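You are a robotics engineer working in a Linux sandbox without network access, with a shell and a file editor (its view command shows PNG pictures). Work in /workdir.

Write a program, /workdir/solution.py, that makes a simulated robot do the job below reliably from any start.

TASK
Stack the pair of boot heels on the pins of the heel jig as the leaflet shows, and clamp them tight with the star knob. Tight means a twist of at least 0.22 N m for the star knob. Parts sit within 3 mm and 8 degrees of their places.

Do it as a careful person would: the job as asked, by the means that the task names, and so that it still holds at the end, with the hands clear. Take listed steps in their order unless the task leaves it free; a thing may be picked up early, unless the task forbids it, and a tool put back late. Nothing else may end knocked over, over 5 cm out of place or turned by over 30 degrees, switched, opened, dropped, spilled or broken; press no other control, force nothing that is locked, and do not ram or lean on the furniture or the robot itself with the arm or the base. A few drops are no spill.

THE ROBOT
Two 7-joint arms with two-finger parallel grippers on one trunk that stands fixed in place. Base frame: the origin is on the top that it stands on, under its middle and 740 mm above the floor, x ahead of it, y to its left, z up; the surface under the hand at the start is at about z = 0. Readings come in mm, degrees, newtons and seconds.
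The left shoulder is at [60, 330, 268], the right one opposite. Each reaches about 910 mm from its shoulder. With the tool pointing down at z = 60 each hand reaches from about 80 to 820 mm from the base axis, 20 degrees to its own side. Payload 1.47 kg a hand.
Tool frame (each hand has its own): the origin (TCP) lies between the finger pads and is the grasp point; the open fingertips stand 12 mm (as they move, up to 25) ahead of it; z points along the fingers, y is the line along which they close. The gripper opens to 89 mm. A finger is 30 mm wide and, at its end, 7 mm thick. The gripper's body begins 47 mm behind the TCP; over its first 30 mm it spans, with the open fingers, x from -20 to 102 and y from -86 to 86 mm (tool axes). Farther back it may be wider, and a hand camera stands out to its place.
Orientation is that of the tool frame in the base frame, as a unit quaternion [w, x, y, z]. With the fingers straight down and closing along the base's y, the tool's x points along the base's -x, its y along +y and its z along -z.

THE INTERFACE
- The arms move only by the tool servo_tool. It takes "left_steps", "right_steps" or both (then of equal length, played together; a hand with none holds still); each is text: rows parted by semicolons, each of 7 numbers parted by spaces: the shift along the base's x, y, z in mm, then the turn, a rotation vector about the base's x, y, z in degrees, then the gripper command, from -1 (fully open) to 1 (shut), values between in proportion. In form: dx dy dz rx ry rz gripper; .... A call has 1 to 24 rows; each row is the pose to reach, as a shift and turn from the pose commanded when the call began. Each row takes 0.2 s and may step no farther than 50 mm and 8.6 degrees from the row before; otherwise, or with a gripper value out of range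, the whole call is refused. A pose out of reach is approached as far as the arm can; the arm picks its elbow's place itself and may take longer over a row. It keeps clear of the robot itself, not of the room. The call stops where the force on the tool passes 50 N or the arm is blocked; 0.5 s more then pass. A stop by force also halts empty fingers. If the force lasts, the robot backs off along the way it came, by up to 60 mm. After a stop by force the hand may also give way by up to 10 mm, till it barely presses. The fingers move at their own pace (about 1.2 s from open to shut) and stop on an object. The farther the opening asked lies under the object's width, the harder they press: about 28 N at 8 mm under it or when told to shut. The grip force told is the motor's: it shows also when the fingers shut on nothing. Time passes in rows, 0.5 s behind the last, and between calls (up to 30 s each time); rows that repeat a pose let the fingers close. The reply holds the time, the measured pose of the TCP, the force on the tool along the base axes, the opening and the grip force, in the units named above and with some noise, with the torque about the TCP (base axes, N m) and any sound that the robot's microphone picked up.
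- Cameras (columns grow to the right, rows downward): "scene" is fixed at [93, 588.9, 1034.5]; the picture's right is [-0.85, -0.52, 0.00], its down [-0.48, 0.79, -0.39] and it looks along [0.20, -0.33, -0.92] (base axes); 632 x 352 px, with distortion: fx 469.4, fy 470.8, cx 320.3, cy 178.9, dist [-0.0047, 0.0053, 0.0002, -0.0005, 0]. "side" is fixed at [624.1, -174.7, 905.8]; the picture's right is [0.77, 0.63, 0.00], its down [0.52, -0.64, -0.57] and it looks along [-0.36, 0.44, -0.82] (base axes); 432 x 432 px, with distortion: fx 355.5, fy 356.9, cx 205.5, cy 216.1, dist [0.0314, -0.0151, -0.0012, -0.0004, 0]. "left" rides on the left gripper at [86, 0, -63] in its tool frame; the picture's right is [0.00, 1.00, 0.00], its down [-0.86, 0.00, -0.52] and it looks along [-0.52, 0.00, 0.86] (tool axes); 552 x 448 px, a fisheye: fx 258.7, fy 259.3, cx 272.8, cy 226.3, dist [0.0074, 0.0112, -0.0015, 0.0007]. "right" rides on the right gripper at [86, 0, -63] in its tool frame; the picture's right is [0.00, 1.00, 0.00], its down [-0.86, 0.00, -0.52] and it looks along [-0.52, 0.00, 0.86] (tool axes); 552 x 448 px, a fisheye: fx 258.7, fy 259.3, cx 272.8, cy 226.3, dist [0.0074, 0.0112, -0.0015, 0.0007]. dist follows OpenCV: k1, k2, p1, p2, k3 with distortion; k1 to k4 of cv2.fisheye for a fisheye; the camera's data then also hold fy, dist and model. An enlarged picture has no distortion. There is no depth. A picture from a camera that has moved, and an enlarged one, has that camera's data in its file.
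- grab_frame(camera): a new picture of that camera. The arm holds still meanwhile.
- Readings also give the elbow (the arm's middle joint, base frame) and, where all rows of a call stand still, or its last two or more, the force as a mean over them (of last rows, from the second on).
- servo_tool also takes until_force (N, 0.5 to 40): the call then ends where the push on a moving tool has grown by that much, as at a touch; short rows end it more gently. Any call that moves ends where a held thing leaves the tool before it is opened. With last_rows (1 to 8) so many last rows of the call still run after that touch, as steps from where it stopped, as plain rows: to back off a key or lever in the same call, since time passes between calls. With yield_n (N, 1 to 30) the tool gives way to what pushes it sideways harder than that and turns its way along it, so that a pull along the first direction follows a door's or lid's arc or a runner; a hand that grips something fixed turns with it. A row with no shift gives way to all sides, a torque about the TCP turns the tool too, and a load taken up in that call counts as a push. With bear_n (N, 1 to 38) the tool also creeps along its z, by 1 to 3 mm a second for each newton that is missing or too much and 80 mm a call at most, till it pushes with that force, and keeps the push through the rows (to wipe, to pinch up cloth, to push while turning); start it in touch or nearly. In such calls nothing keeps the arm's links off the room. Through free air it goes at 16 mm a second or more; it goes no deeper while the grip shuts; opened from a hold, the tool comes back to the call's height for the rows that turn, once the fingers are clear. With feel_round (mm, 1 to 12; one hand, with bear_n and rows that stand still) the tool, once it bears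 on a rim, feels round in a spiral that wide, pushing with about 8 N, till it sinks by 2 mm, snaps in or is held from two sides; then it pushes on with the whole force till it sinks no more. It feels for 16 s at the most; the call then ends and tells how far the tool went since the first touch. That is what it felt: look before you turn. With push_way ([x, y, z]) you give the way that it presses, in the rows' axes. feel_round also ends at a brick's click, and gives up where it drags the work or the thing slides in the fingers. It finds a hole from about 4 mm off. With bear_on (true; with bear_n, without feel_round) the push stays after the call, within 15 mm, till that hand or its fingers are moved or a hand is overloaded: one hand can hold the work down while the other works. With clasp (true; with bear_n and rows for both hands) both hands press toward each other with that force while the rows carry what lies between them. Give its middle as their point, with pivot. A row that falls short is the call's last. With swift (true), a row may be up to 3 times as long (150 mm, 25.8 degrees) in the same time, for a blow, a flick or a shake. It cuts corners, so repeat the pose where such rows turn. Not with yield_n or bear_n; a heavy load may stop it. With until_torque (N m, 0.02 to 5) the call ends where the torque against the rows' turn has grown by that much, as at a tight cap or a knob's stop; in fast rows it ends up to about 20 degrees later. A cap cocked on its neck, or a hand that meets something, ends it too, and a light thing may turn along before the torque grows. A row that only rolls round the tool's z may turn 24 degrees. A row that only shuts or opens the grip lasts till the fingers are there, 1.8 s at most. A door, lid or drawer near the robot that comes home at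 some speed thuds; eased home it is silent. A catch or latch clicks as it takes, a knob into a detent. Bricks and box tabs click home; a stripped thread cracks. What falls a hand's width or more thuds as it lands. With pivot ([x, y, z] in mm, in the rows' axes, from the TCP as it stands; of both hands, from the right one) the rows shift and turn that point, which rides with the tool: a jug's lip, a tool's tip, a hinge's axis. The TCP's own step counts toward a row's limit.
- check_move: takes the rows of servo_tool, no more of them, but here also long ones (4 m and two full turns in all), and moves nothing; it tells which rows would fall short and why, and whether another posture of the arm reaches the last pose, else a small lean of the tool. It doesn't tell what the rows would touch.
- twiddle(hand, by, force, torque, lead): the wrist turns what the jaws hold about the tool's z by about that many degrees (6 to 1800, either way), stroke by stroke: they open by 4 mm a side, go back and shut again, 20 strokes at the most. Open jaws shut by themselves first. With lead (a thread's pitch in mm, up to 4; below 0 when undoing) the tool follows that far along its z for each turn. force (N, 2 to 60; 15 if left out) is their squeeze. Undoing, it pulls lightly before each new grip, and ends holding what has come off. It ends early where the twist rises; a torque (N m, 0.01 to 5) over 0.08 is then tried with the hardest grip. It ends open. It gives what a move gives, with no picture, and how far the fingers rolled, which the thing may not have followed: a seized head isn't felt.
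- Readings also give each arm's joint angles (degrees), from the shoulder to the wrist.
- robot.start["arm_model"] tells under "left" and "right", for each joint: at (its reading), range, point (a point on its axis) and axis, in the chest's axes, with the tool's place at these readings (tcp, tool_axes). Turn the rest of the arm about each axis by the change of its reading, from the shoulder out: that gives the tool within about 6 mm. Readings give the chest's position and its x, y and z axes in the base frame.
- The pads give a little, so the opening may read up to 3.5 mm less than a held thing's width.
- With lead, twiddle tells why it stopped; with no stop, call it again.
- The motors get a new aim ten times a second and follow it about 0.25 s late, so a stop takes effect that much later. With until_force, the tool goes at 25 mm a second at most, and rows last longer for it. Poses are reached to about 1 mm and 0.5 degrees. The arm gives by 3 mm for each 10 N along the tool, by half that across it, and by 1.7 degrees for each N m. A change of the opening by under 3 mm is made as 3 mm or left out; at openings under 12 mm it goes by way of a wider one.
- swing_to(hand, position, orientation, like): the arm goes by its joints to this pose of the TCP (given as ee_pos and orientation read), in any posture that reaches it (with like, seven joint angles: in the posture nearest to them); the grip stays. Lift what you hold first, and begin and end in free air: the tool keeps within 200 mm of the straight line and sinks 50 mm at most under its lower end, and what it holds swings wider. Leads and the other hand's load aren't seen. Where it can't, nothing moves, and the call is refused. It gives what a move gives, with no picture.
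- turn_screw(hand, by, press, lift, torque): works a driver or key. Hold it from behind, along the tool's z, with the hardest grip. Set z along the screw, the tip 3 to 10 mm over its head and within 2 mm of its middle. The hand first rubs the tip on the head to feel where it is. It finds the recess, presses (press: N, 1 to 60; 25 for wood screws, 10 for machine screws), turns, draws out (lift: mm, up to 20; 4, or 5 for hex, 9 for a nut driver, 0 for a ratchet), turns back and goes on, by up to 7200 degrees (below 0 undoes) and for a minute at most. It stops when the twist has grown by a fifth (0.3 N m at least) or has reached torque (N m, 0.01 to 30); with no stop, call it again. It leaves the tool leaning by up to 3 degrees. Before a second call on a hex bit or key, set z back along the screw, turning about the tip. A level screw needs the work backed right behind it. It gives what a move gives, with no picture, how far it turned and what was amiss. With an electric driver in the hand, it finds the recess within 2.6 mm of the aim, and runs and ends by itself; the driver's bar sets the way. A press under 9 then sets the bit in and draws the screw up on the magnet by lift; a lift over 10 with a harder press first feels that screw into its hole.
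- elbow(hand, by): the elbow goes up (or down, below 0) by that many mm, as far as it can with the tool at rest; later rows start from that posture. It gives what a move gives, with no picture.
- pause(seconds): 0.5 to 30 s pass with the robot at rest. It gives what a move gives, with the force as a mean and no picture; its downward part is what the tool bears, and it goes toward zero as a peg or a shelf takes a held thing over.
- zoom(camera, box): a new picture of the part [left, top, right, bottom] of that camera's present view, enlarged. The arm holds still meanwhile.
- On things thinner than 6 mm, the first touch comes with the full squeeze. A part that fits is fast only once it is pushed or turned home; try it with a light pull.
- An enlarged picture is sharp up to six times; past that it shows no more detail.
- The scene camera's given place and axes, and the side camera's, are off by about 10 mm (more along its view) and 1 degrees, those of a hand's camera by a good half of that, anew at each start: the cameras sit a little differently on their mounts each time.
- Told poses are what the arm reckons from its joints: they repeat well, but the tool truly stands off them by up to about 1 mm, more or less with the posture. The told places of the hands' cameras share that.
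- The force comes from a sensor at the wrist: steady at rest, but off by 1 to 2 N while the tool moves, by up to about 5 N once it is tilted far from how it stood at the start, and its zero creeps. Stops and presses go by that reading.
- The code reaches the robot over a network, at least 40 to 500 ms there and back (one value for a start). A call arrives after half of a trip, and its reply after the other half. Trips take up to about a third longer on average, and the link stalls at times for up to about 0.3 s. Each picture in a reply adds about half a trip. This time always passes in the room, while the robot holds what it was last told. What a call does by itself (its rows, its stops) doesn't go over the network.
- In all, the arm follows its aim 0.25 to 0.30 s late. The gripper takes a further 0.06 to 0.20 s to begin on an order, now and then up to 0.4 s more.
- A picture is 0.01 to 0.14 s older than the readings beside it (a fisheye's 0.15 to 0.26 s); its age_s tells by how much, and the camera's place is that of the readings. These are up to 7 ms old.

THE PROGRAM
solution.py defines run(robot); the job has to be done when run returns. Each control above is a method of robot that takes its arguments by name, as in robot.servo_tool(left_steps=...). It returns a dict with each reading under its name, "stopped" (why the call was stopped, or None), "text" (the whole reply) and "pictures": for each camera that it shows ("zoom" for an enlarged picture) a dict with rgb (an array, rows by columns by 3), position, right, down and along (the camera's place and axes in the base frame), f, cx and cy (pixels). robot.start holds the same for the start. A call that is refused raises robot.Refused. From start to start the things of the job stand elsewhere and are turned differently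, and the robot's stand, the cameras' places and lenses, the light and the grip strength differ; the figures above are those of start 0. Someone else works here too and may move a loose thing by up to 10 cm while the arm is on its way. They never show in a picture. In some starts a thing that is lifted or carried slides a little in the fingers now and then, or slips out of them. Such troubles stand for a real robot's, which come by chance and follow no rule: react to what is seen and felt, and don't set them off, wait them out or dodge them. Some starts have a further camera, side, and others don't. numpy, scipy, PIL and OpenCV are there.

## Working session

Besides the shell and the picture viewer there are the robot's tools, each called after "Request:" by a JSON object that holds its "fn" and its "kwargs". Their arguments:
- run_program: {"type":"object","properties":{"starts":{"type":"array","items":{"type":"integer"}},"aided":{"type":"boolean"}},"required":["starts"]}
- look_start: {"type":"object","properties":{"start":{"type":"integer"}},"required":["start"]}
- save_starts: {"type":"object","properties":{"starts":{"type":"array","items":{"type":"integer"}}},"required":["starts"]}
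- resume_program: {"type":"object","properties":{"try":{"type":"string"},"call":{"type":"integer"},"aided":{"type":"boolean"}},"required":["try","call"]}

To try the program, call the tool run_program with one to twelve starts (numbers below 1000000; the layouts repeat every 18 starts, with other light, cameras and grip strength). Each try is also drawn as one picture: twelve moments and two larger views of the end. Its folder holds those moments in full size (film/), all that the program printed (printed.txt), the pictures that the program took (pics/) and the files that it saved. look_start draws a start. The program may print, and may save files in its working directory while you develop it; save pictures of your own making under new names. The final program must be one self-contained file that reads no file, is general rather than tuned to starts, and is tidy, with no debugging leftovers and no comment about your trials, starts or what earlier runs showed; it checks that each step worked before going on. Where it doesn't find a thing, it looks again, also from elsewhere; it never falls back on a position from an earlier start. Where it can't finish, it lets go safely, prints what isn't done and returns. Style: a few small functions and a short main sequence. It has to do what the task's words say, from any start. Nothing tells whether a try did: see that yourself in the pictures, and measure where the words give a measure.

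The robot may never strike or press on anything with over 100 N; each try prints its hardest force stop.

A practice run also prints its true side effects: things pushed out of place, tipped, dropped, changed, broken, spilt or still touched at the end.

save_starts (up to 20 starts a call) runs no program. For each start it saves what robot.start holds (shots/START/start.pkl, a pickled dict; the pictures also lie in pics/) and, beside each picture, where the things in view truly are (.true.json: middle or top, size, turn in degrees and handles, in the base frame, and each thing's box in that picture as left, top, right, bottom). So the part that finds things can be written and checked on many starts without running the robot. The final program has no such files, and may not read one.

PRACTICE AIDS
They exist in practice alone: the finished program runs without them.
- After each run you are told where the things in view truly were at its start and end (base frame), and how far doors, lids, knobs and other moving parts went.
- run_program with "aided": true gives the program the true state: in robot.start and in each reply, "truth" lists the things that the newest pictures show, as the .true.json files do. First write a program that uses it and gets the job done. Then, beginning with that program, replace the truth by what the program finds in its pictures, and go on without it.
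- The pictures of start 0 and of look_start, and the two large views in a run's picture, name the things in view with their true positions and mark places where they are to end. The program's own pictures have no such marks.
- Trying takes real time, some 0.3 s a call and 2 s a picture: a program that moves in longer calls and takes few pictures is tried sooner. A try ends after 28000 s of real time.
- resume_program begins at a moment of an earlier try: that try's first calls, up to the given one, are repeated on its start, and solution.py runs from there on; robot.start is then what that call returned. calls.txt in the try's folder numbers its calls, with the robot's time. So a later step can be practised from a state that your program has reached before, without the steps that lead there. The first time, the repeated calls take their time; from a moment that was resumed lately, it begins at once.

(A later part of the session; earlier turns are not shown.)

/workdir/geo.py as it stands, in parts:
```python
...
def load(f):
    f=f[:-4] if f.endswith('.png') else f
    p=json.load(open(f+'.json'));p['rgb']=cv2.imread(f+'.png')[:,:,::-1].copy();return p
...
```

```bash
cd /workdir; ls runs/023_start11 | head -80; tail -70 runs/023_start11/dbg.txt | cut -c1-200; cat mont.py sm.sh slides.py
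```

```text
calls.txt
dbg.txt
film
film.png
fit_014.jpg
fit_017.jpg
fit_020.jpg
fit_023.jpg
fit_026.jpg
fit_031.jpg
fit_035.jpg
fit_042.jpg
fit_045.jpg
fit_054.jpg
fit_058.jpg
fit_061.jpg
fit_064.jpg
fit_067.jpg
fit_070.jpg
fit_082.jpg
fit_085.jpg
fit_096.jpg
fit_099.jpg
fit_108.jpg
fit_114.jpg
fit_117.jpg
fit_124.jpg
fit_127.jpg
fit_136.jpg
fit_142.jpg
fit_146.jpg
fit_156.jpg
fit_159.jpg
fit_167.jpg
fit_173.jpg
fit_177.jpg
fit_185.jpg
fit_188.jpg
fit_197.jpg
fit_203.jpg
fit_206.jpg
fit_214.jpg
fit_217.jpg
fit_226.jpg
fit_232.jpg
fit_236.jpg
fit_246.jpg
fit_249.jpg
fit_258.jpg
fit_265.jpg
fit_269.jpg
fit_276.jpg
fit_279.jpg
fit_288.jpg
fit_295.jpg
fit_298.jpg
fit_305.jpg
fit_309.jpg
fit_318.jpg
fit_364.jpg
fit_368.jpg
fit_374.jpg
fit_377.jpg
fit_386.jpg
fit_419.jpg
fit_424.jpg
fit_457.jpg
fit_462.jpg
fit_495.jpg
fit_500.jpg
fit_533.jpg
fit_538.jpg
fits.pkl
pics
printed.txt
solution.py
269   329   exam 0.97 [450.91 302.54  21.12] [-0.05  0.06 -0.25 -0.02  0.05 -0.01]
270   331   feel left [ 0.1  -0.25 -0.11] F [-0.3 -0.5 -0.2]
271   333   grasp w 55.2
276   339   jig 0.80 [-0.27 -0.   -0.06  0.    0.   -0.68]
279   341   inhand 0.96 [-0.56 -0.08 -0.17  0.37  0.29 -0.01] w 55.2
284   347   feel left [-0.31  0.3  -0.49] F [ 0.1 -0.5 -0.2]
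288   351   seated True 0.93 [ 0.24  0.28  0.04 -0.03 -0.   -0.64]
288   351 FIND press plate 1.03 [436.   154.34  14.  ] 83
290   355   plan right cost 23 head 83 tilt 0 seat 90
295   362   exam 0.94 [436.89 153.58  13.17] [-0.66 -0.97 -0.83 -0.17  0.06  0.73]
298   365   exam 0.96 [436.47 153.7   13.28] [ 0.08  0.43  0.12 -0.18  0.18 -0.05]
299   367   feel left [ 0.03  0.4  -0.12] F [ 0.3 -0.5 -0.1]
300   369   grasp w 52.0
305   375   jig 0.78 [0.5  1.93 0.67 0.   0.   0.24]
309   379   inhand 0.88 [ 0.25  0.83  0.44 -0.18  0.36  0.05] w 52.0
314   385   feel left [-0.24 -0.59 -0.05] F [ 0.6 -3.6 -1. ]
318   389   seated True 0.81 [ 1.61 -0.41 -0.05 -0.3   0.81  0.  ]
318   389 FIND brass spacer 0.89 [124.   200.34   0.  ] 15
360   389   plan right cost 61 head -45 tilt 17 seat 60
364   401   exam 0.99 [125.09 201.6   -1.08] [ 1.38  0.93 -1.08  0.16 -0.15  0.  ]
368   404   exam 1.00 [125.1  201.22  -0.8 ] [-0.09 -0.36  0.27  0.12 -0.1   0.1 ]
369   406   feel left [ 0.19 -0.34 -0.23] F [ 0.3  0.  -0.3]
370   408   grasp w 23.6
374   414   jig 0.70 [ 0.15  0.42 -0.65  0.    0.    0.01]
377   416   inhand 0.89 [  7.11  -3.91   9.76 -17.75 -10.41   0.01] w 23.6
382   423     stopped: stopped in row 4 (right hand): the force on the tool changed by as much as was asked; the commanded pose now lies on the row's line, as far along as t
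382   423   feel left [-0.16 -0.52  0.48] F [ 1. -3.  0.]
386   427   seated False 0.42 [ 0.4  -0.05  0.38  0.19  0.02 -0.29]
396   442 survey ['right']
403   454 survey ['right', 'left']
414   473 survey ['right']
414   473 FIND brass spacer 0.57 [ 261.63 -347.13   15.34] 0
415   473   plan right cost 84 head -30 tilt 6 seat 60
419   480   !! examine the brass spacer is not where it was seen
419   480   !! fetch the brass spacer is not where it was seen
424   486   seated False 0.36 [-0.18  0.93 -0.52 -0.52  0.44 -1.05]
434   503 survey ['right']
441   514 survey ['right', 'left']
452   533 survey ['right']
452   533 FIND brass spacer 0.65 [ 315.18 -389.77   41.04] 15
453   533   plan right cost 51 head 45 tilt 0 seat 60
457   541   !! examine the brass spacer is not where it was seen
457   541   !! fetch the brass spacer is not where it was seen
462   549   seated False 0.39 [-0.53  1.54 -0.51 -1.03  0.22  0.25]
472   565 survey ['right']
479   576 survey ['right', 'left']
490   596 survey ['right']
490   596 FIND brass spacer 0.58 [ 314.73 -301.49   36.57] 0
491   596   plan right cost 64 head -60 tilt 0 seat 60
495   602   !! examine the brass spacer is not where it was seen
495   602   !! fetch the brass spacer is not where it was seen
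500   609   seated False 0.32 [ 0.27  0.1   1.12  0.14  0.18 -0.  ]
510   626 survey ['right']
517   637 survey ['right', 'left']
528   656 survey ['right']
528   656 FIND brass spacer 0.56 [ 263.14 -434.62   24.54] 0
529   656   plan right cost 57 head -90 tilt 0 seat 60
533   662   !! examine the brass spacer is not where it was seen
533   662   !! fetch the brass spacer is not where it was seen
538   670   seated False 0.40 [ 0.16  0.92  0.28 -0.37 -0.1  -0.18]
548   687 survey ['right']
555   698 survey ['right', 'left']
566   717 survey ['right']
573   728 survey ['right', 'left']
584   746 survey ['right']
591   758 survey ['right', 'left']
602   775 survey ['right']
602   775   !! find the brass spacer was not found
602   775   !! fetch the brass spacer was not found
605   782 END max left elbow 382.0
import sys,cv2,numpy as np
def mont(files,out,cols=3,rot=False,h=None):
    ims=[cv2.imread(f) if isinstance(f,str) else f for f in files]
    if rot: ims=[i[::-1,::-1] for i in ims]
    if h: ims=[cv2.resize(i,(int(i.shape[1]*h/i.shape[0]),h),interpolation=cv2.INTER_AREA if h<i.shape[0] else cv2.INTER_CUBIC) for i in ims]
    H=max(i.shape[0] for i in ims);W=max(i.shape[1] for i in ims)
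    rows=(len(ims)+cols-1)//cols
    M=np.zeros((rows*H,cols*W,3),np.uint8)
    for k,i in enumerate(ims):
        M[k//cols*H:k//cols*H+i.shape[0],k%cols*W:k%cols*W+i.shape[1]]=i
        if isinstance(files[k],str): cv2.putText(M,files[k].split('/')[-1][:-4],(k%cols*W+3,k//cols*H+14),0,0.5,(0,255,255),1)
    cv2.imwrite(out,M)
if __name__=='__main__':
    mont(sys.argv[5:],sys.argv[1],int(sys.argv[2]),sys.argv[3]=='r',int(sys.argv[4]) or None)
for d in runs/$1_start*; do echo "== $d"; grep -E '!!|stopped|refused|Trace|Error|cal |twi|seated False|DONE|END|sound|heard' $d/dbg.txt | grep -v 'rose to the torque' | cut -c1-${2:-150}; done
import sys,glob,re,numpy as np
for d in sorted(sum([glob.glob(f'runs/{a}_start*') for a in sys.argv[1:]],[])):
    part=None
    for l in open(d+'/dbg.txt'):
        if 'FIND' in l: part=l.split()[3]
        if 'inhand' in l:
            v=np.array(re.search(r'\[(.*)\]',l).group(1).split(),float)
            if abs(v[2])>1.2 or abs(v[0])>2 or abs(v[3:]).max()>1.5 or float(l.split()[3])<0.75: print(d,part,l.strip())
        if 'left the tool' in l and '!!' not in l: print(d,part,l[:60].strip(),'LOST')
```

```bash
cd /workdir; python mont.py v/a.png 3 n 450 runs/023_start11/fit_368.jpg runs/023_start11/fit_377.jpg runs/023_start11/fit_386.jpg; sed -n 368,388p runs/023_start11/calls.txt | cut -c1-220
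```

```text
368 404.5 s zoom
369 406.1 s servo_tool
370 407.5 s servo_tool
371 409.0 s servo_tool
372 412.9 s servo_tool
373 413.9 s pause
374 414.0 s zoom
375 415.2 s servo_tool
376 416.3 s pause
377 416.4 s zoom
378 417.9 s servo_tool
379 419.0 s servo_tool
380 420.1 s servo_tool
381 421.1 s servo_tool
382 422.8 s servo_tool
383 424.3 s servo_tool
384 425.5 s servo_tool
385 426.6 s pause
386 426.7 s zoom
387 429.5 s swing_to
388 429.6 s grab_frame
```

View /workdir/v/a.png

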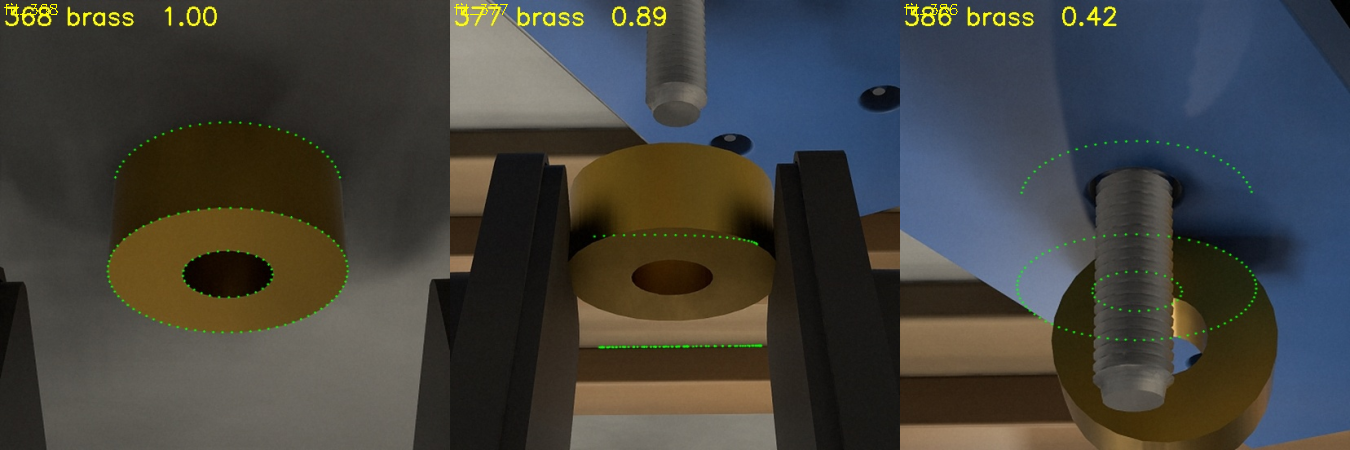

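```bash
cd /workdir; ls runs/023_start11/pics | head; python mont.py v/a.png 2 n 560 runs/023_start11/pics/00[3-9]*right.png runs/023_start11/pics/01[0-1]*right.png 2>&1 | tail -1; python slides.py 020 021 022 023 | cut -c1-160
```

```text
000_left.json
000_left.png
000_right.json
000_right.png
000_scene.json
000_scene.png
000_side.json
000_side.png
004_right.json
004_right.png
runs/020_start8 press 279   415   inhand 0.84 [ 0.27 -1.5  -2.53 -0.02  0.19  0.07] w 52.0
runs/022_start0 press 306   377     stopped: stopped in row 4 (right hand): the he LOST
runs/022_start10 rubber 97   125   inhand 1.00 [-3.33 -0.56 -0.68 -0.21 -2.76  0.1 ] w 50.4
runs/022_start10 dark 125   157   inhand 0.98 [-4.02  0.17 -1.05  0.04 -1.8   0.29] w 52.8
runs/022_start10 dark 154   190   inhand 0.99 [-4.02  0.62 -1.03  0.34 -1.88  0.13] w 52.8
runs/022_start10 press 302   350   inhand 0.91 [-0.06 -0.54 -4.27 -0.21  0.2   0.32] w 52.0
runs/022_start10 press 305   354     stopped: stopped in row 2 (right hand): the he LOST
runs/022_start3 pale 207   266   inhand 0.95 [-2.89  0.6  -0.86  0.02 -0.7   0.14] w 54.1
runs/022_start6 dark 138   180   inhand 0.98 [-4.79  0.67 -0.71 -0.08 -1.49  0.06] w 52.8
runs/023_start1 star 357   505   inhand 0.83 [-2.06  0.05  0.77  0.38  1.03  0.26] w 40.0
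runs/023_start11 brass 377   416   inhand 0.89 [  7.11  -3.91   9.76 -17.75 -10.41   0.01] w 23.6
runs/023_start16 rubber 44    63   inhand 0.97 [-5.36  1.25 -1.25  0.47 -2.43  0.02] w 49.9
runs/023_start16 dark 101   128   inhand 0.96 [-0.46  1.41 -0.36  0.03 -2.28  0.12] w 53.0
runs/023_start16 pale 160   195   inhand 0.96 [-0.05  1.88 -0.57  0.06 -3.07  0.05] w 53.8
runs/023_start16 brass 299   356     stopped: stopped in row 4 (right hand): the he LOST
runs/023_start16 star 361   435   inhand 0.91 [-0.19 -0.42 -3.63 -0.56 -0.66 -0.  ] w 40.6
runs/023_start17 press 279   326     stopped: stopped in row 4 (right hand): the he LOST
```

View /workdir/start0/pics/000_side.png

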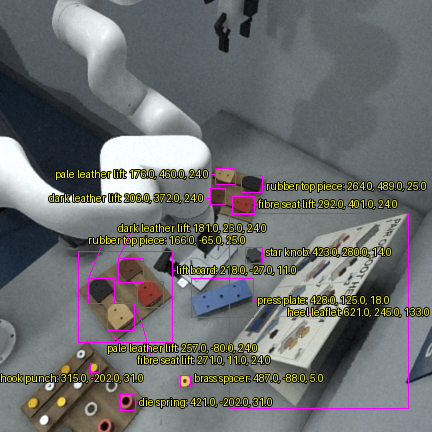

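```bash
cd /workdir; ls runs/023_start11/pics | sed -n 9,30p | tr '\n' ' '; python mont.py v/a.png 3 r 440 runs/023_start11/pics/004_right.png runs/023_start11/pics/006_right.png runs/023_start11/pics/008_right.png runs/023_start11/fit_031.jpg runs/023_start11/fit_295.jpg runs/022_start0/fit_3[3-4]*.jpg; cat shots/0/pics/000_side.true.json | python -c "
import json,sys
d=json.load(sys.stdin)
for t in (d if isinstance(d,list) else d.get('things',d)): print(t)
" | cut -c1-220
```

```text
004_right.json 004_right.png 006_right.json 006_right.png 009_right.json 009_right.png 011_right.json 011_right.png 014_right.json 014_right.png 018_zoom.json 018_zoom.png 021_zoom.json 021_zoom.png 025_zoom.json 025_zoom.png 028_zoom.json 028_zoom.png 032_zoom.json 032_zoom.png 038_zoom.json 038_zoom.png {'name': 'rubber top piece', 'centre': [264.0, 489.0, 25.0], 'size': [53.0, 60.0, 7.0], 'yaw': -75.0, 'tilt': 0, 'foot_top_z': [21.0, 28.0], 'box': [241, 175, 262, 192]}
{'name': 'rubber top piece', 'centre': [166.0, -65.0, 25.0], 'size': [53.0, 60.0, 7.0], 'yaw': -96.0, 'tilt': 0, 'foot_top_z': [21.0, 28.0], 'box': [88, 278, 114, 303]}
{'name': 'dark leather lift', 'centre': [206.0, 372.0, 24.0], 'size': [54.0, 61.0, 6.0], 'yaw': -69.0, 'tilt': 0, 'foot_top_z': [21.0, 27.0], 'box': [210, 188, 225, 204]}
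{'name': 'dark leather lift', 'centre': [181.0, 26.0, 24.0], 'size': [54.0, 61.0, 6.0], 'yaw': -99.0, 'tilt': 0, 'foot_top_z': [21.0, 27.0], 'box': [118, 258, 143, 282]}
{'name': 'pale leather lift', 'centre': [176.0, 460.0, 24.0], 'size': [55.0, 62.0, 6.0], 'yaw': -72.0, 'tilt': 0, 'foot_top_z': [21.0, 27.0], 'box': [215, 168, 235, 184]}
{'name': 'pale leather lift', 'centre': [257.0, -80.0, 24.0], 'size': [55.0, 62.0, 6.0], 'yaw': -99.0, 'tilt': 0, 'foot_top_z': [21.0, 27.0], 'box': [107, 303, 134, 330]}
{'name': 'fibre seat lift', 'centre': [292.0, 401.0, 24.0], 'size': [56.0, 62.0, 6.0], 'yaw': -72.0, 'tilt': 0, 'foot_top_z': [21.0, 27.0], 'box': [232, 196, 254, 214]}
{'name': 'fibre seat lift', 'centre': [271.0, 11.0, 24.0], 'size': [56.0, 62.0, 6.0], 'yaw': -102.0, 'tilt': 0, 'foot_top_z': [21.0, 27.0], 'box': [137, 281, 163, 307]}
{'name': 'press plate', 'centre': [428.0, 125.0, 18.0], 'size': [156.0, 52.0, 8.0], 'yaw': -120.0, 'tilt': 0, 'foot_top_z': [14.0, 22.0], 'box': [191, 278, 253, 317]}
{'name': 'brass spacer', 'centre': [487.0, -88.0, 5.0], 'size': [24.0, 24.0, 10.0], 'yaw': 70.0, 'tilt': 0, 'foot_top_z': [0.0, 10.0], 'box': [180, 375, 190, 387]}
{'name': 'star knob', 'centre': [423.0, 280.0, 14.0], 'size': [47.0, 40.0, 27.0], 'yaw': -68.0, 'tilt': 0, 'foot_top_z': [0.0, 27.0], 'box': [245, 247, 262, 263]}
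{'name': 'wooden block', 'centre': [428.0, 125.0, 7.0], 'size': [100.0, 32.0, 14.0], 'yaw': -120.0, 'tilt': 0, 'foot_top_z': [0.0, 14.0]}
{'name': 'lift board', 'centre': [218.0, -27.0, 11.0], 'size': [180.0, 180.0, 21.0], 'yaw': -99.0, 'tilt': 0, 'foot_top_z': [0.0, 21.0], 'box': [78, 251, 172, 342]}
{'name': 'heel leaflet', 'centre': [621.0, 245.0, 133.0], 'size': [420.0, 193.0, 265.0], 'yaw': -91.0, 'tilt': 0, 'foot_top_z': [0.0, 265.0], 'box': [229, 213, 408, 408]}
{'name': 'die spring', 'centre': [421.0, -202.0, 31.0], 'size': [27.0, 27.0, 44.0], 'yaw': 90.0, 'tilt': 0, 'foot_top_z': [9.0, 53.0], 'box': [120, 394, 135, 410]}
{'name': 'hook punch', 'centre': [315.0, -202.0, 31.0], 'size': [18.0, 18.0, 44.0], 'yaw': 90.0, 'tilt': 0, 'foot_top_z': [9.0, 53.0], 'box': [90, 363, 99, 372]}[ WARN:0@0.021] global loadsave.cpp:275 findDecoder imread_('runs/023_start11/pics/008_right.png'): can't open/read file: check file path/integrity
[ WARN:0@0.024] global loadsave.cpp:275 findDecoder imread_('runs/022_start0/fit_3[3-4]*.jpg'): can't open/read file: check file path/integrity
Traceback (most recent call last):
  File "/workdir/mont.py", line 14, in <module>
    mont(sys.argv[5:],sys.argv[1],int(sys.argv[2]),sys.argv[3]=='r',int(sys.argv[4]) or None)
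    ~~~~^^^^^^^^^^^^^^^^^^^^^^^^^^^^^^^^^^^^^^^^^^^^^^^^^^^^^^^^^^^^^^^^^^^^^^^^^^^^^^^^^^^^^
  File "/workdir/mont.py", line 4, in mont
    if rot: ims=[i[::-1,::-1] for i in ims]
                 ~^^^^^^^^^^^
TypeError: 'NoneType' object is not subscriptable
```

View /workdir/v/a.png

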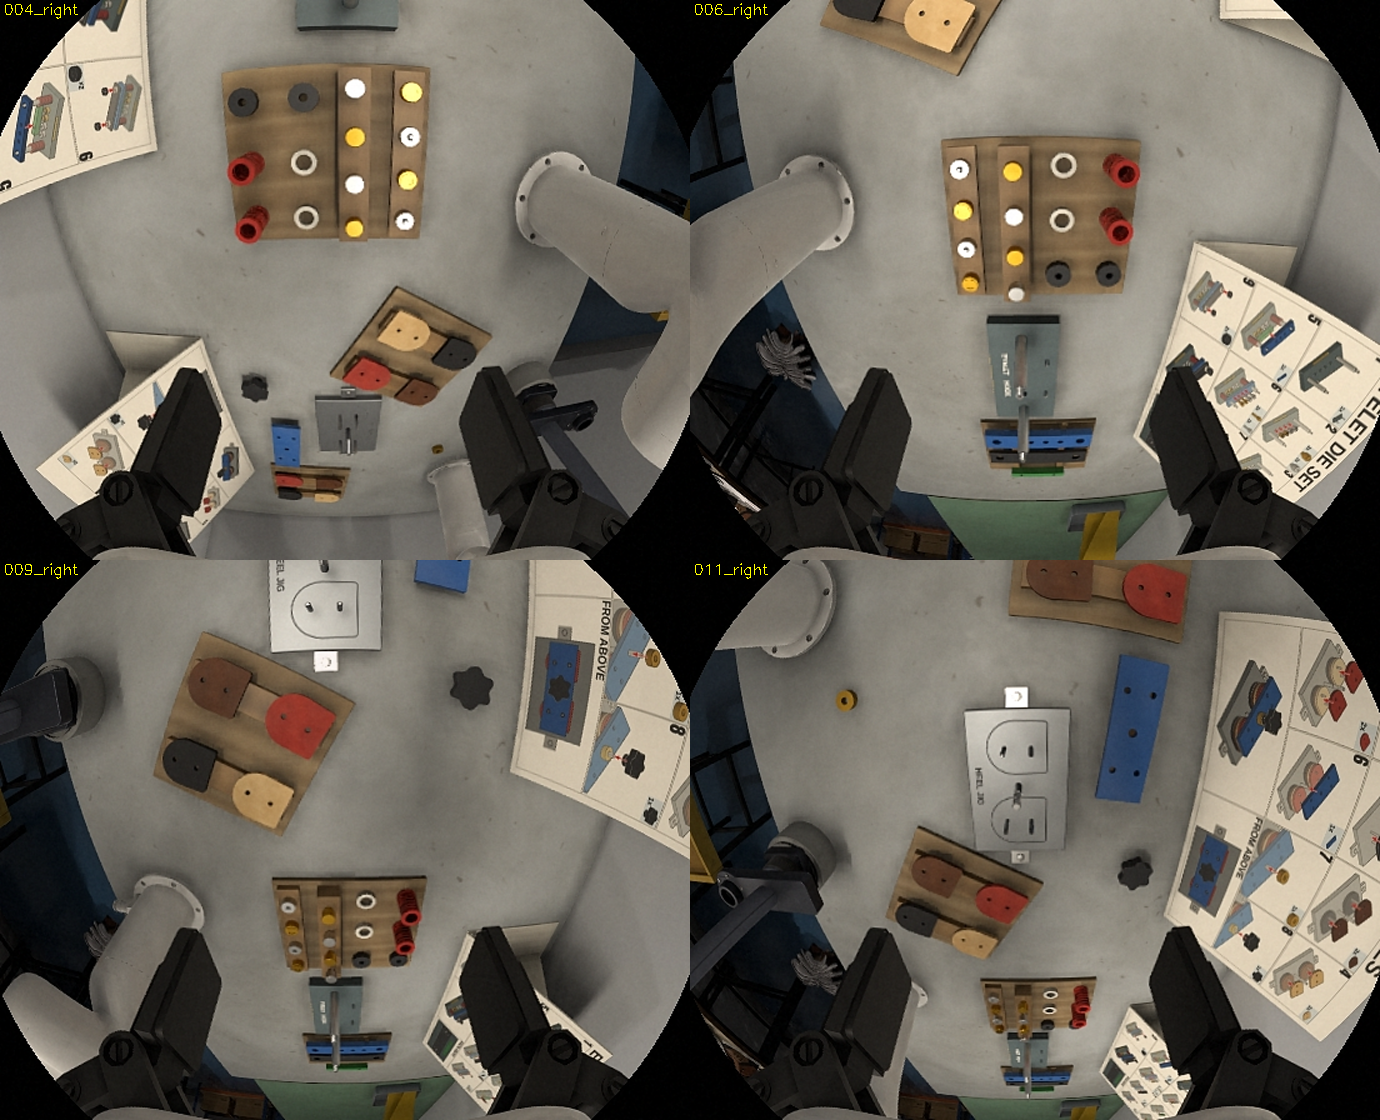

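```bash
cd /workdir; grep -n -B8 -A16 'seated False' runs/023_start9/dbg.txt | cut -c1-170 | head -50; grep -h 'seated' runs/023_*/dbg.txt | awk '{print $4,$5}' | sort | uniq -c | sort -k3 -n | head -40 | tr '\n' ';'
```

```text
15- 71   100   plan left cost 25 head -3 tilt 0 seat 0
16- 77   108   exam 0.95 [410.83 313.69  20.87] [  2.63   6.41 -12.2   -0.11   0.1    0.21]
17- 81   112   exam 0.97 [410.8  313.67  20.95] [-0.03 -0.02  0.08 -0.03  0.14  0.04]
18- 82   114   feel left [ 0.03  0.12 -1.22] F [-0.2 -0.1 -0.1]
19- 83   116   grasp w 50.4
20- 88   122   jig 0.92 [ 0.03 -0.24  0.24  0.    0.   -0.2 ]
21- 91   125   inhand 0.96 [ 0.58 -0.76 -0.06 -0.93  0.15 -0.13] w 50.4
22- 96   132   feel left [-0.3  -0.17 -0.32] F [-0.5  0.5  2. ]
23:100   136   seated False 0.64 [ 2.13  0.42  2.88 -1.09 -1.89 -0.  ]
24-111   156 survey ['right']
25-111   156 FIND rubber top piece 1.11 [316.    36.48  21.  ] 0
26-112   156   plan right cost 2 head 0 tilt 0 seat 0
27-116   162   exam 0.73 [317.49  34.65  11.64] [ 1.49 -1.82 -9.36 -0.01 -0.03  0.01]
28-120   166   exam 0.87 [317.29  35.04  11.79] [-0.2   0.38  0.15 -0.02 -0.04  0.  ]
29-122   169   feel left [-0.39  0.96  1.89] F [-0.9  0.6  4.4]
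30-122   169   !! grasp something is in the way beside the rubber top piece
31-122   169   !! fetch something is in the way beside the rubber top piece
32-136   191 survey ['right']
33-136   191 FIND rubber top piece 1.12 [320.    33.35  21.  ] 0
34-137   191   plan right cost 102 head 0 tilt 0 seat 0
35-141   197   exam 0.74 [317.47  34.7   11.62] [-2.53  1.34 -9.38 -0.04  0.01  0.01]
36-145   201   exam 0.85 [317.27  34.89  11.88] [-0.19  0.19  0.25 -0.11 -0.01 -0.07]
37-150   208     stopped: stopped in row 6 (right hand): the force on the tool changed by as much as was asked; the commanded pose now lies on the row's line, as far alon
38-150   208   feel left [-0.17  0.44  1.81] F [-0.2  0.1  1.1]
39-151   210   grasp w 50.8
      1 False 0.25;      1 False 0.32;      2 False 0.36;      1 False 0.39;      1 False 0.40;      1 False 0.42;      1 False 0.64;      1 True 0.64;      1 True 0.70;      1 True 0.72;      2 True 0.74;      7 True 0.75;      9 True 0.76;      3 True 0.77;      5 True 0.78;      6 True 0.79;      3 True 0.80;      2 True 0.81;      2 True 0.83;      6 True 0.84;      3 True 0.85;      8 True 0.86;      4 True 0.87;     10 True 0.88;      4 True 0.89;      2 True 0.90;     12 True 0.91;     15 True 0.92;     13 True 0.93;      6 True 0.94;      3 True 0.95;      1 True 0.96;      1 True 0.97;
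```

```bash
cd /workdir; python mont.py v/a.png 3 r 480 runs/023_start9/fit_100.jpg runs/023_start9/fit_116.jpg runs/023_start9/fit_318.jpg 2>&1 | tail -1 || true; ls runs/023_start9/fit_* | tail -8 | tr '\n' ' '; python mont.py v/a.png 3 r 480 runs/023_start9/fit_100.jpg runs/023_start9/fit_116.jpg runs/023_start11/fit_318.jpg
```

```text
TypeError: 'NoneType' object is not subscriptable
runs/023_start9/fit_436.jpg runs/023_start9/fit_445.jpg runs/023_start9/fit_451.jpg runs/023_start9/fit_454.jpg runs/023_start9/fit_462.jpg runs/023_start9/fit_465.jpg runs/023_start9/fit_475.jpg runs/023_start9/fit_477.jpg 
```

View /workdir/v/a.png

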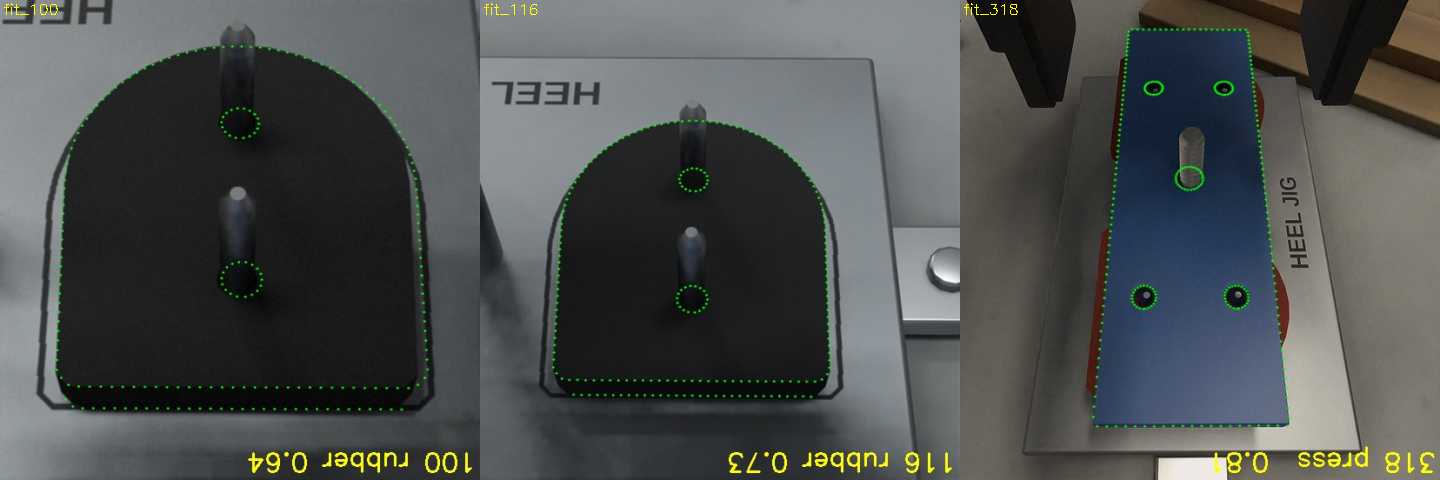

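```bash
cd /workdir; grep -n -A30 'left the tool' runs/022_start0/dbg.txt | cut -c1-150 | head -44; ls runs/022_start0/fits.pkl; cp -r src src_v23
```

```text
92:306   377     stopped: stopped in row 4 (right hand): the held thing left the tool; the commanded pose is now the measured one
93:306   377   !! thread_on the right arm stopped: stopped in row 4 (right hand): the held thing left the tool; the commanded pose is now the measured
94-309   385     stopped: stopped in row 21 (right hand): the force on the tool changed by as much as was asked; the commanded pose now lies on the ro
95-309   385   feel left [-0.1  1.7  6. ] F [-0.8  0.7  1.3]
96-323   405 survey ['right']
97-323   405 FIND press plate 0.92 [428.   131.21  14.  ] 66
98-324   405   plan right cost 34 head 66 tilt 0 seat 90
99-329   414   !! examine the press plate is not where it was seen
100-329   414   !! fetch the press plate is not where it was seen
101-342   434 survey ['right']
102-349   446 survey ['right', 'left']
103-360   465 survey ['right']
104-367   477 survey ['right', 'left']
105-378   496 survey ['right']
106-385   508 survey ['right', 'left']
107-396   528 survey ['right']
108-396   528   !! find the press plate was not found
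109-396   528   !! fetch the press plate was not found
110-399   535 END max left elbow 386.1
runs/022_start0/fits.pkl
```

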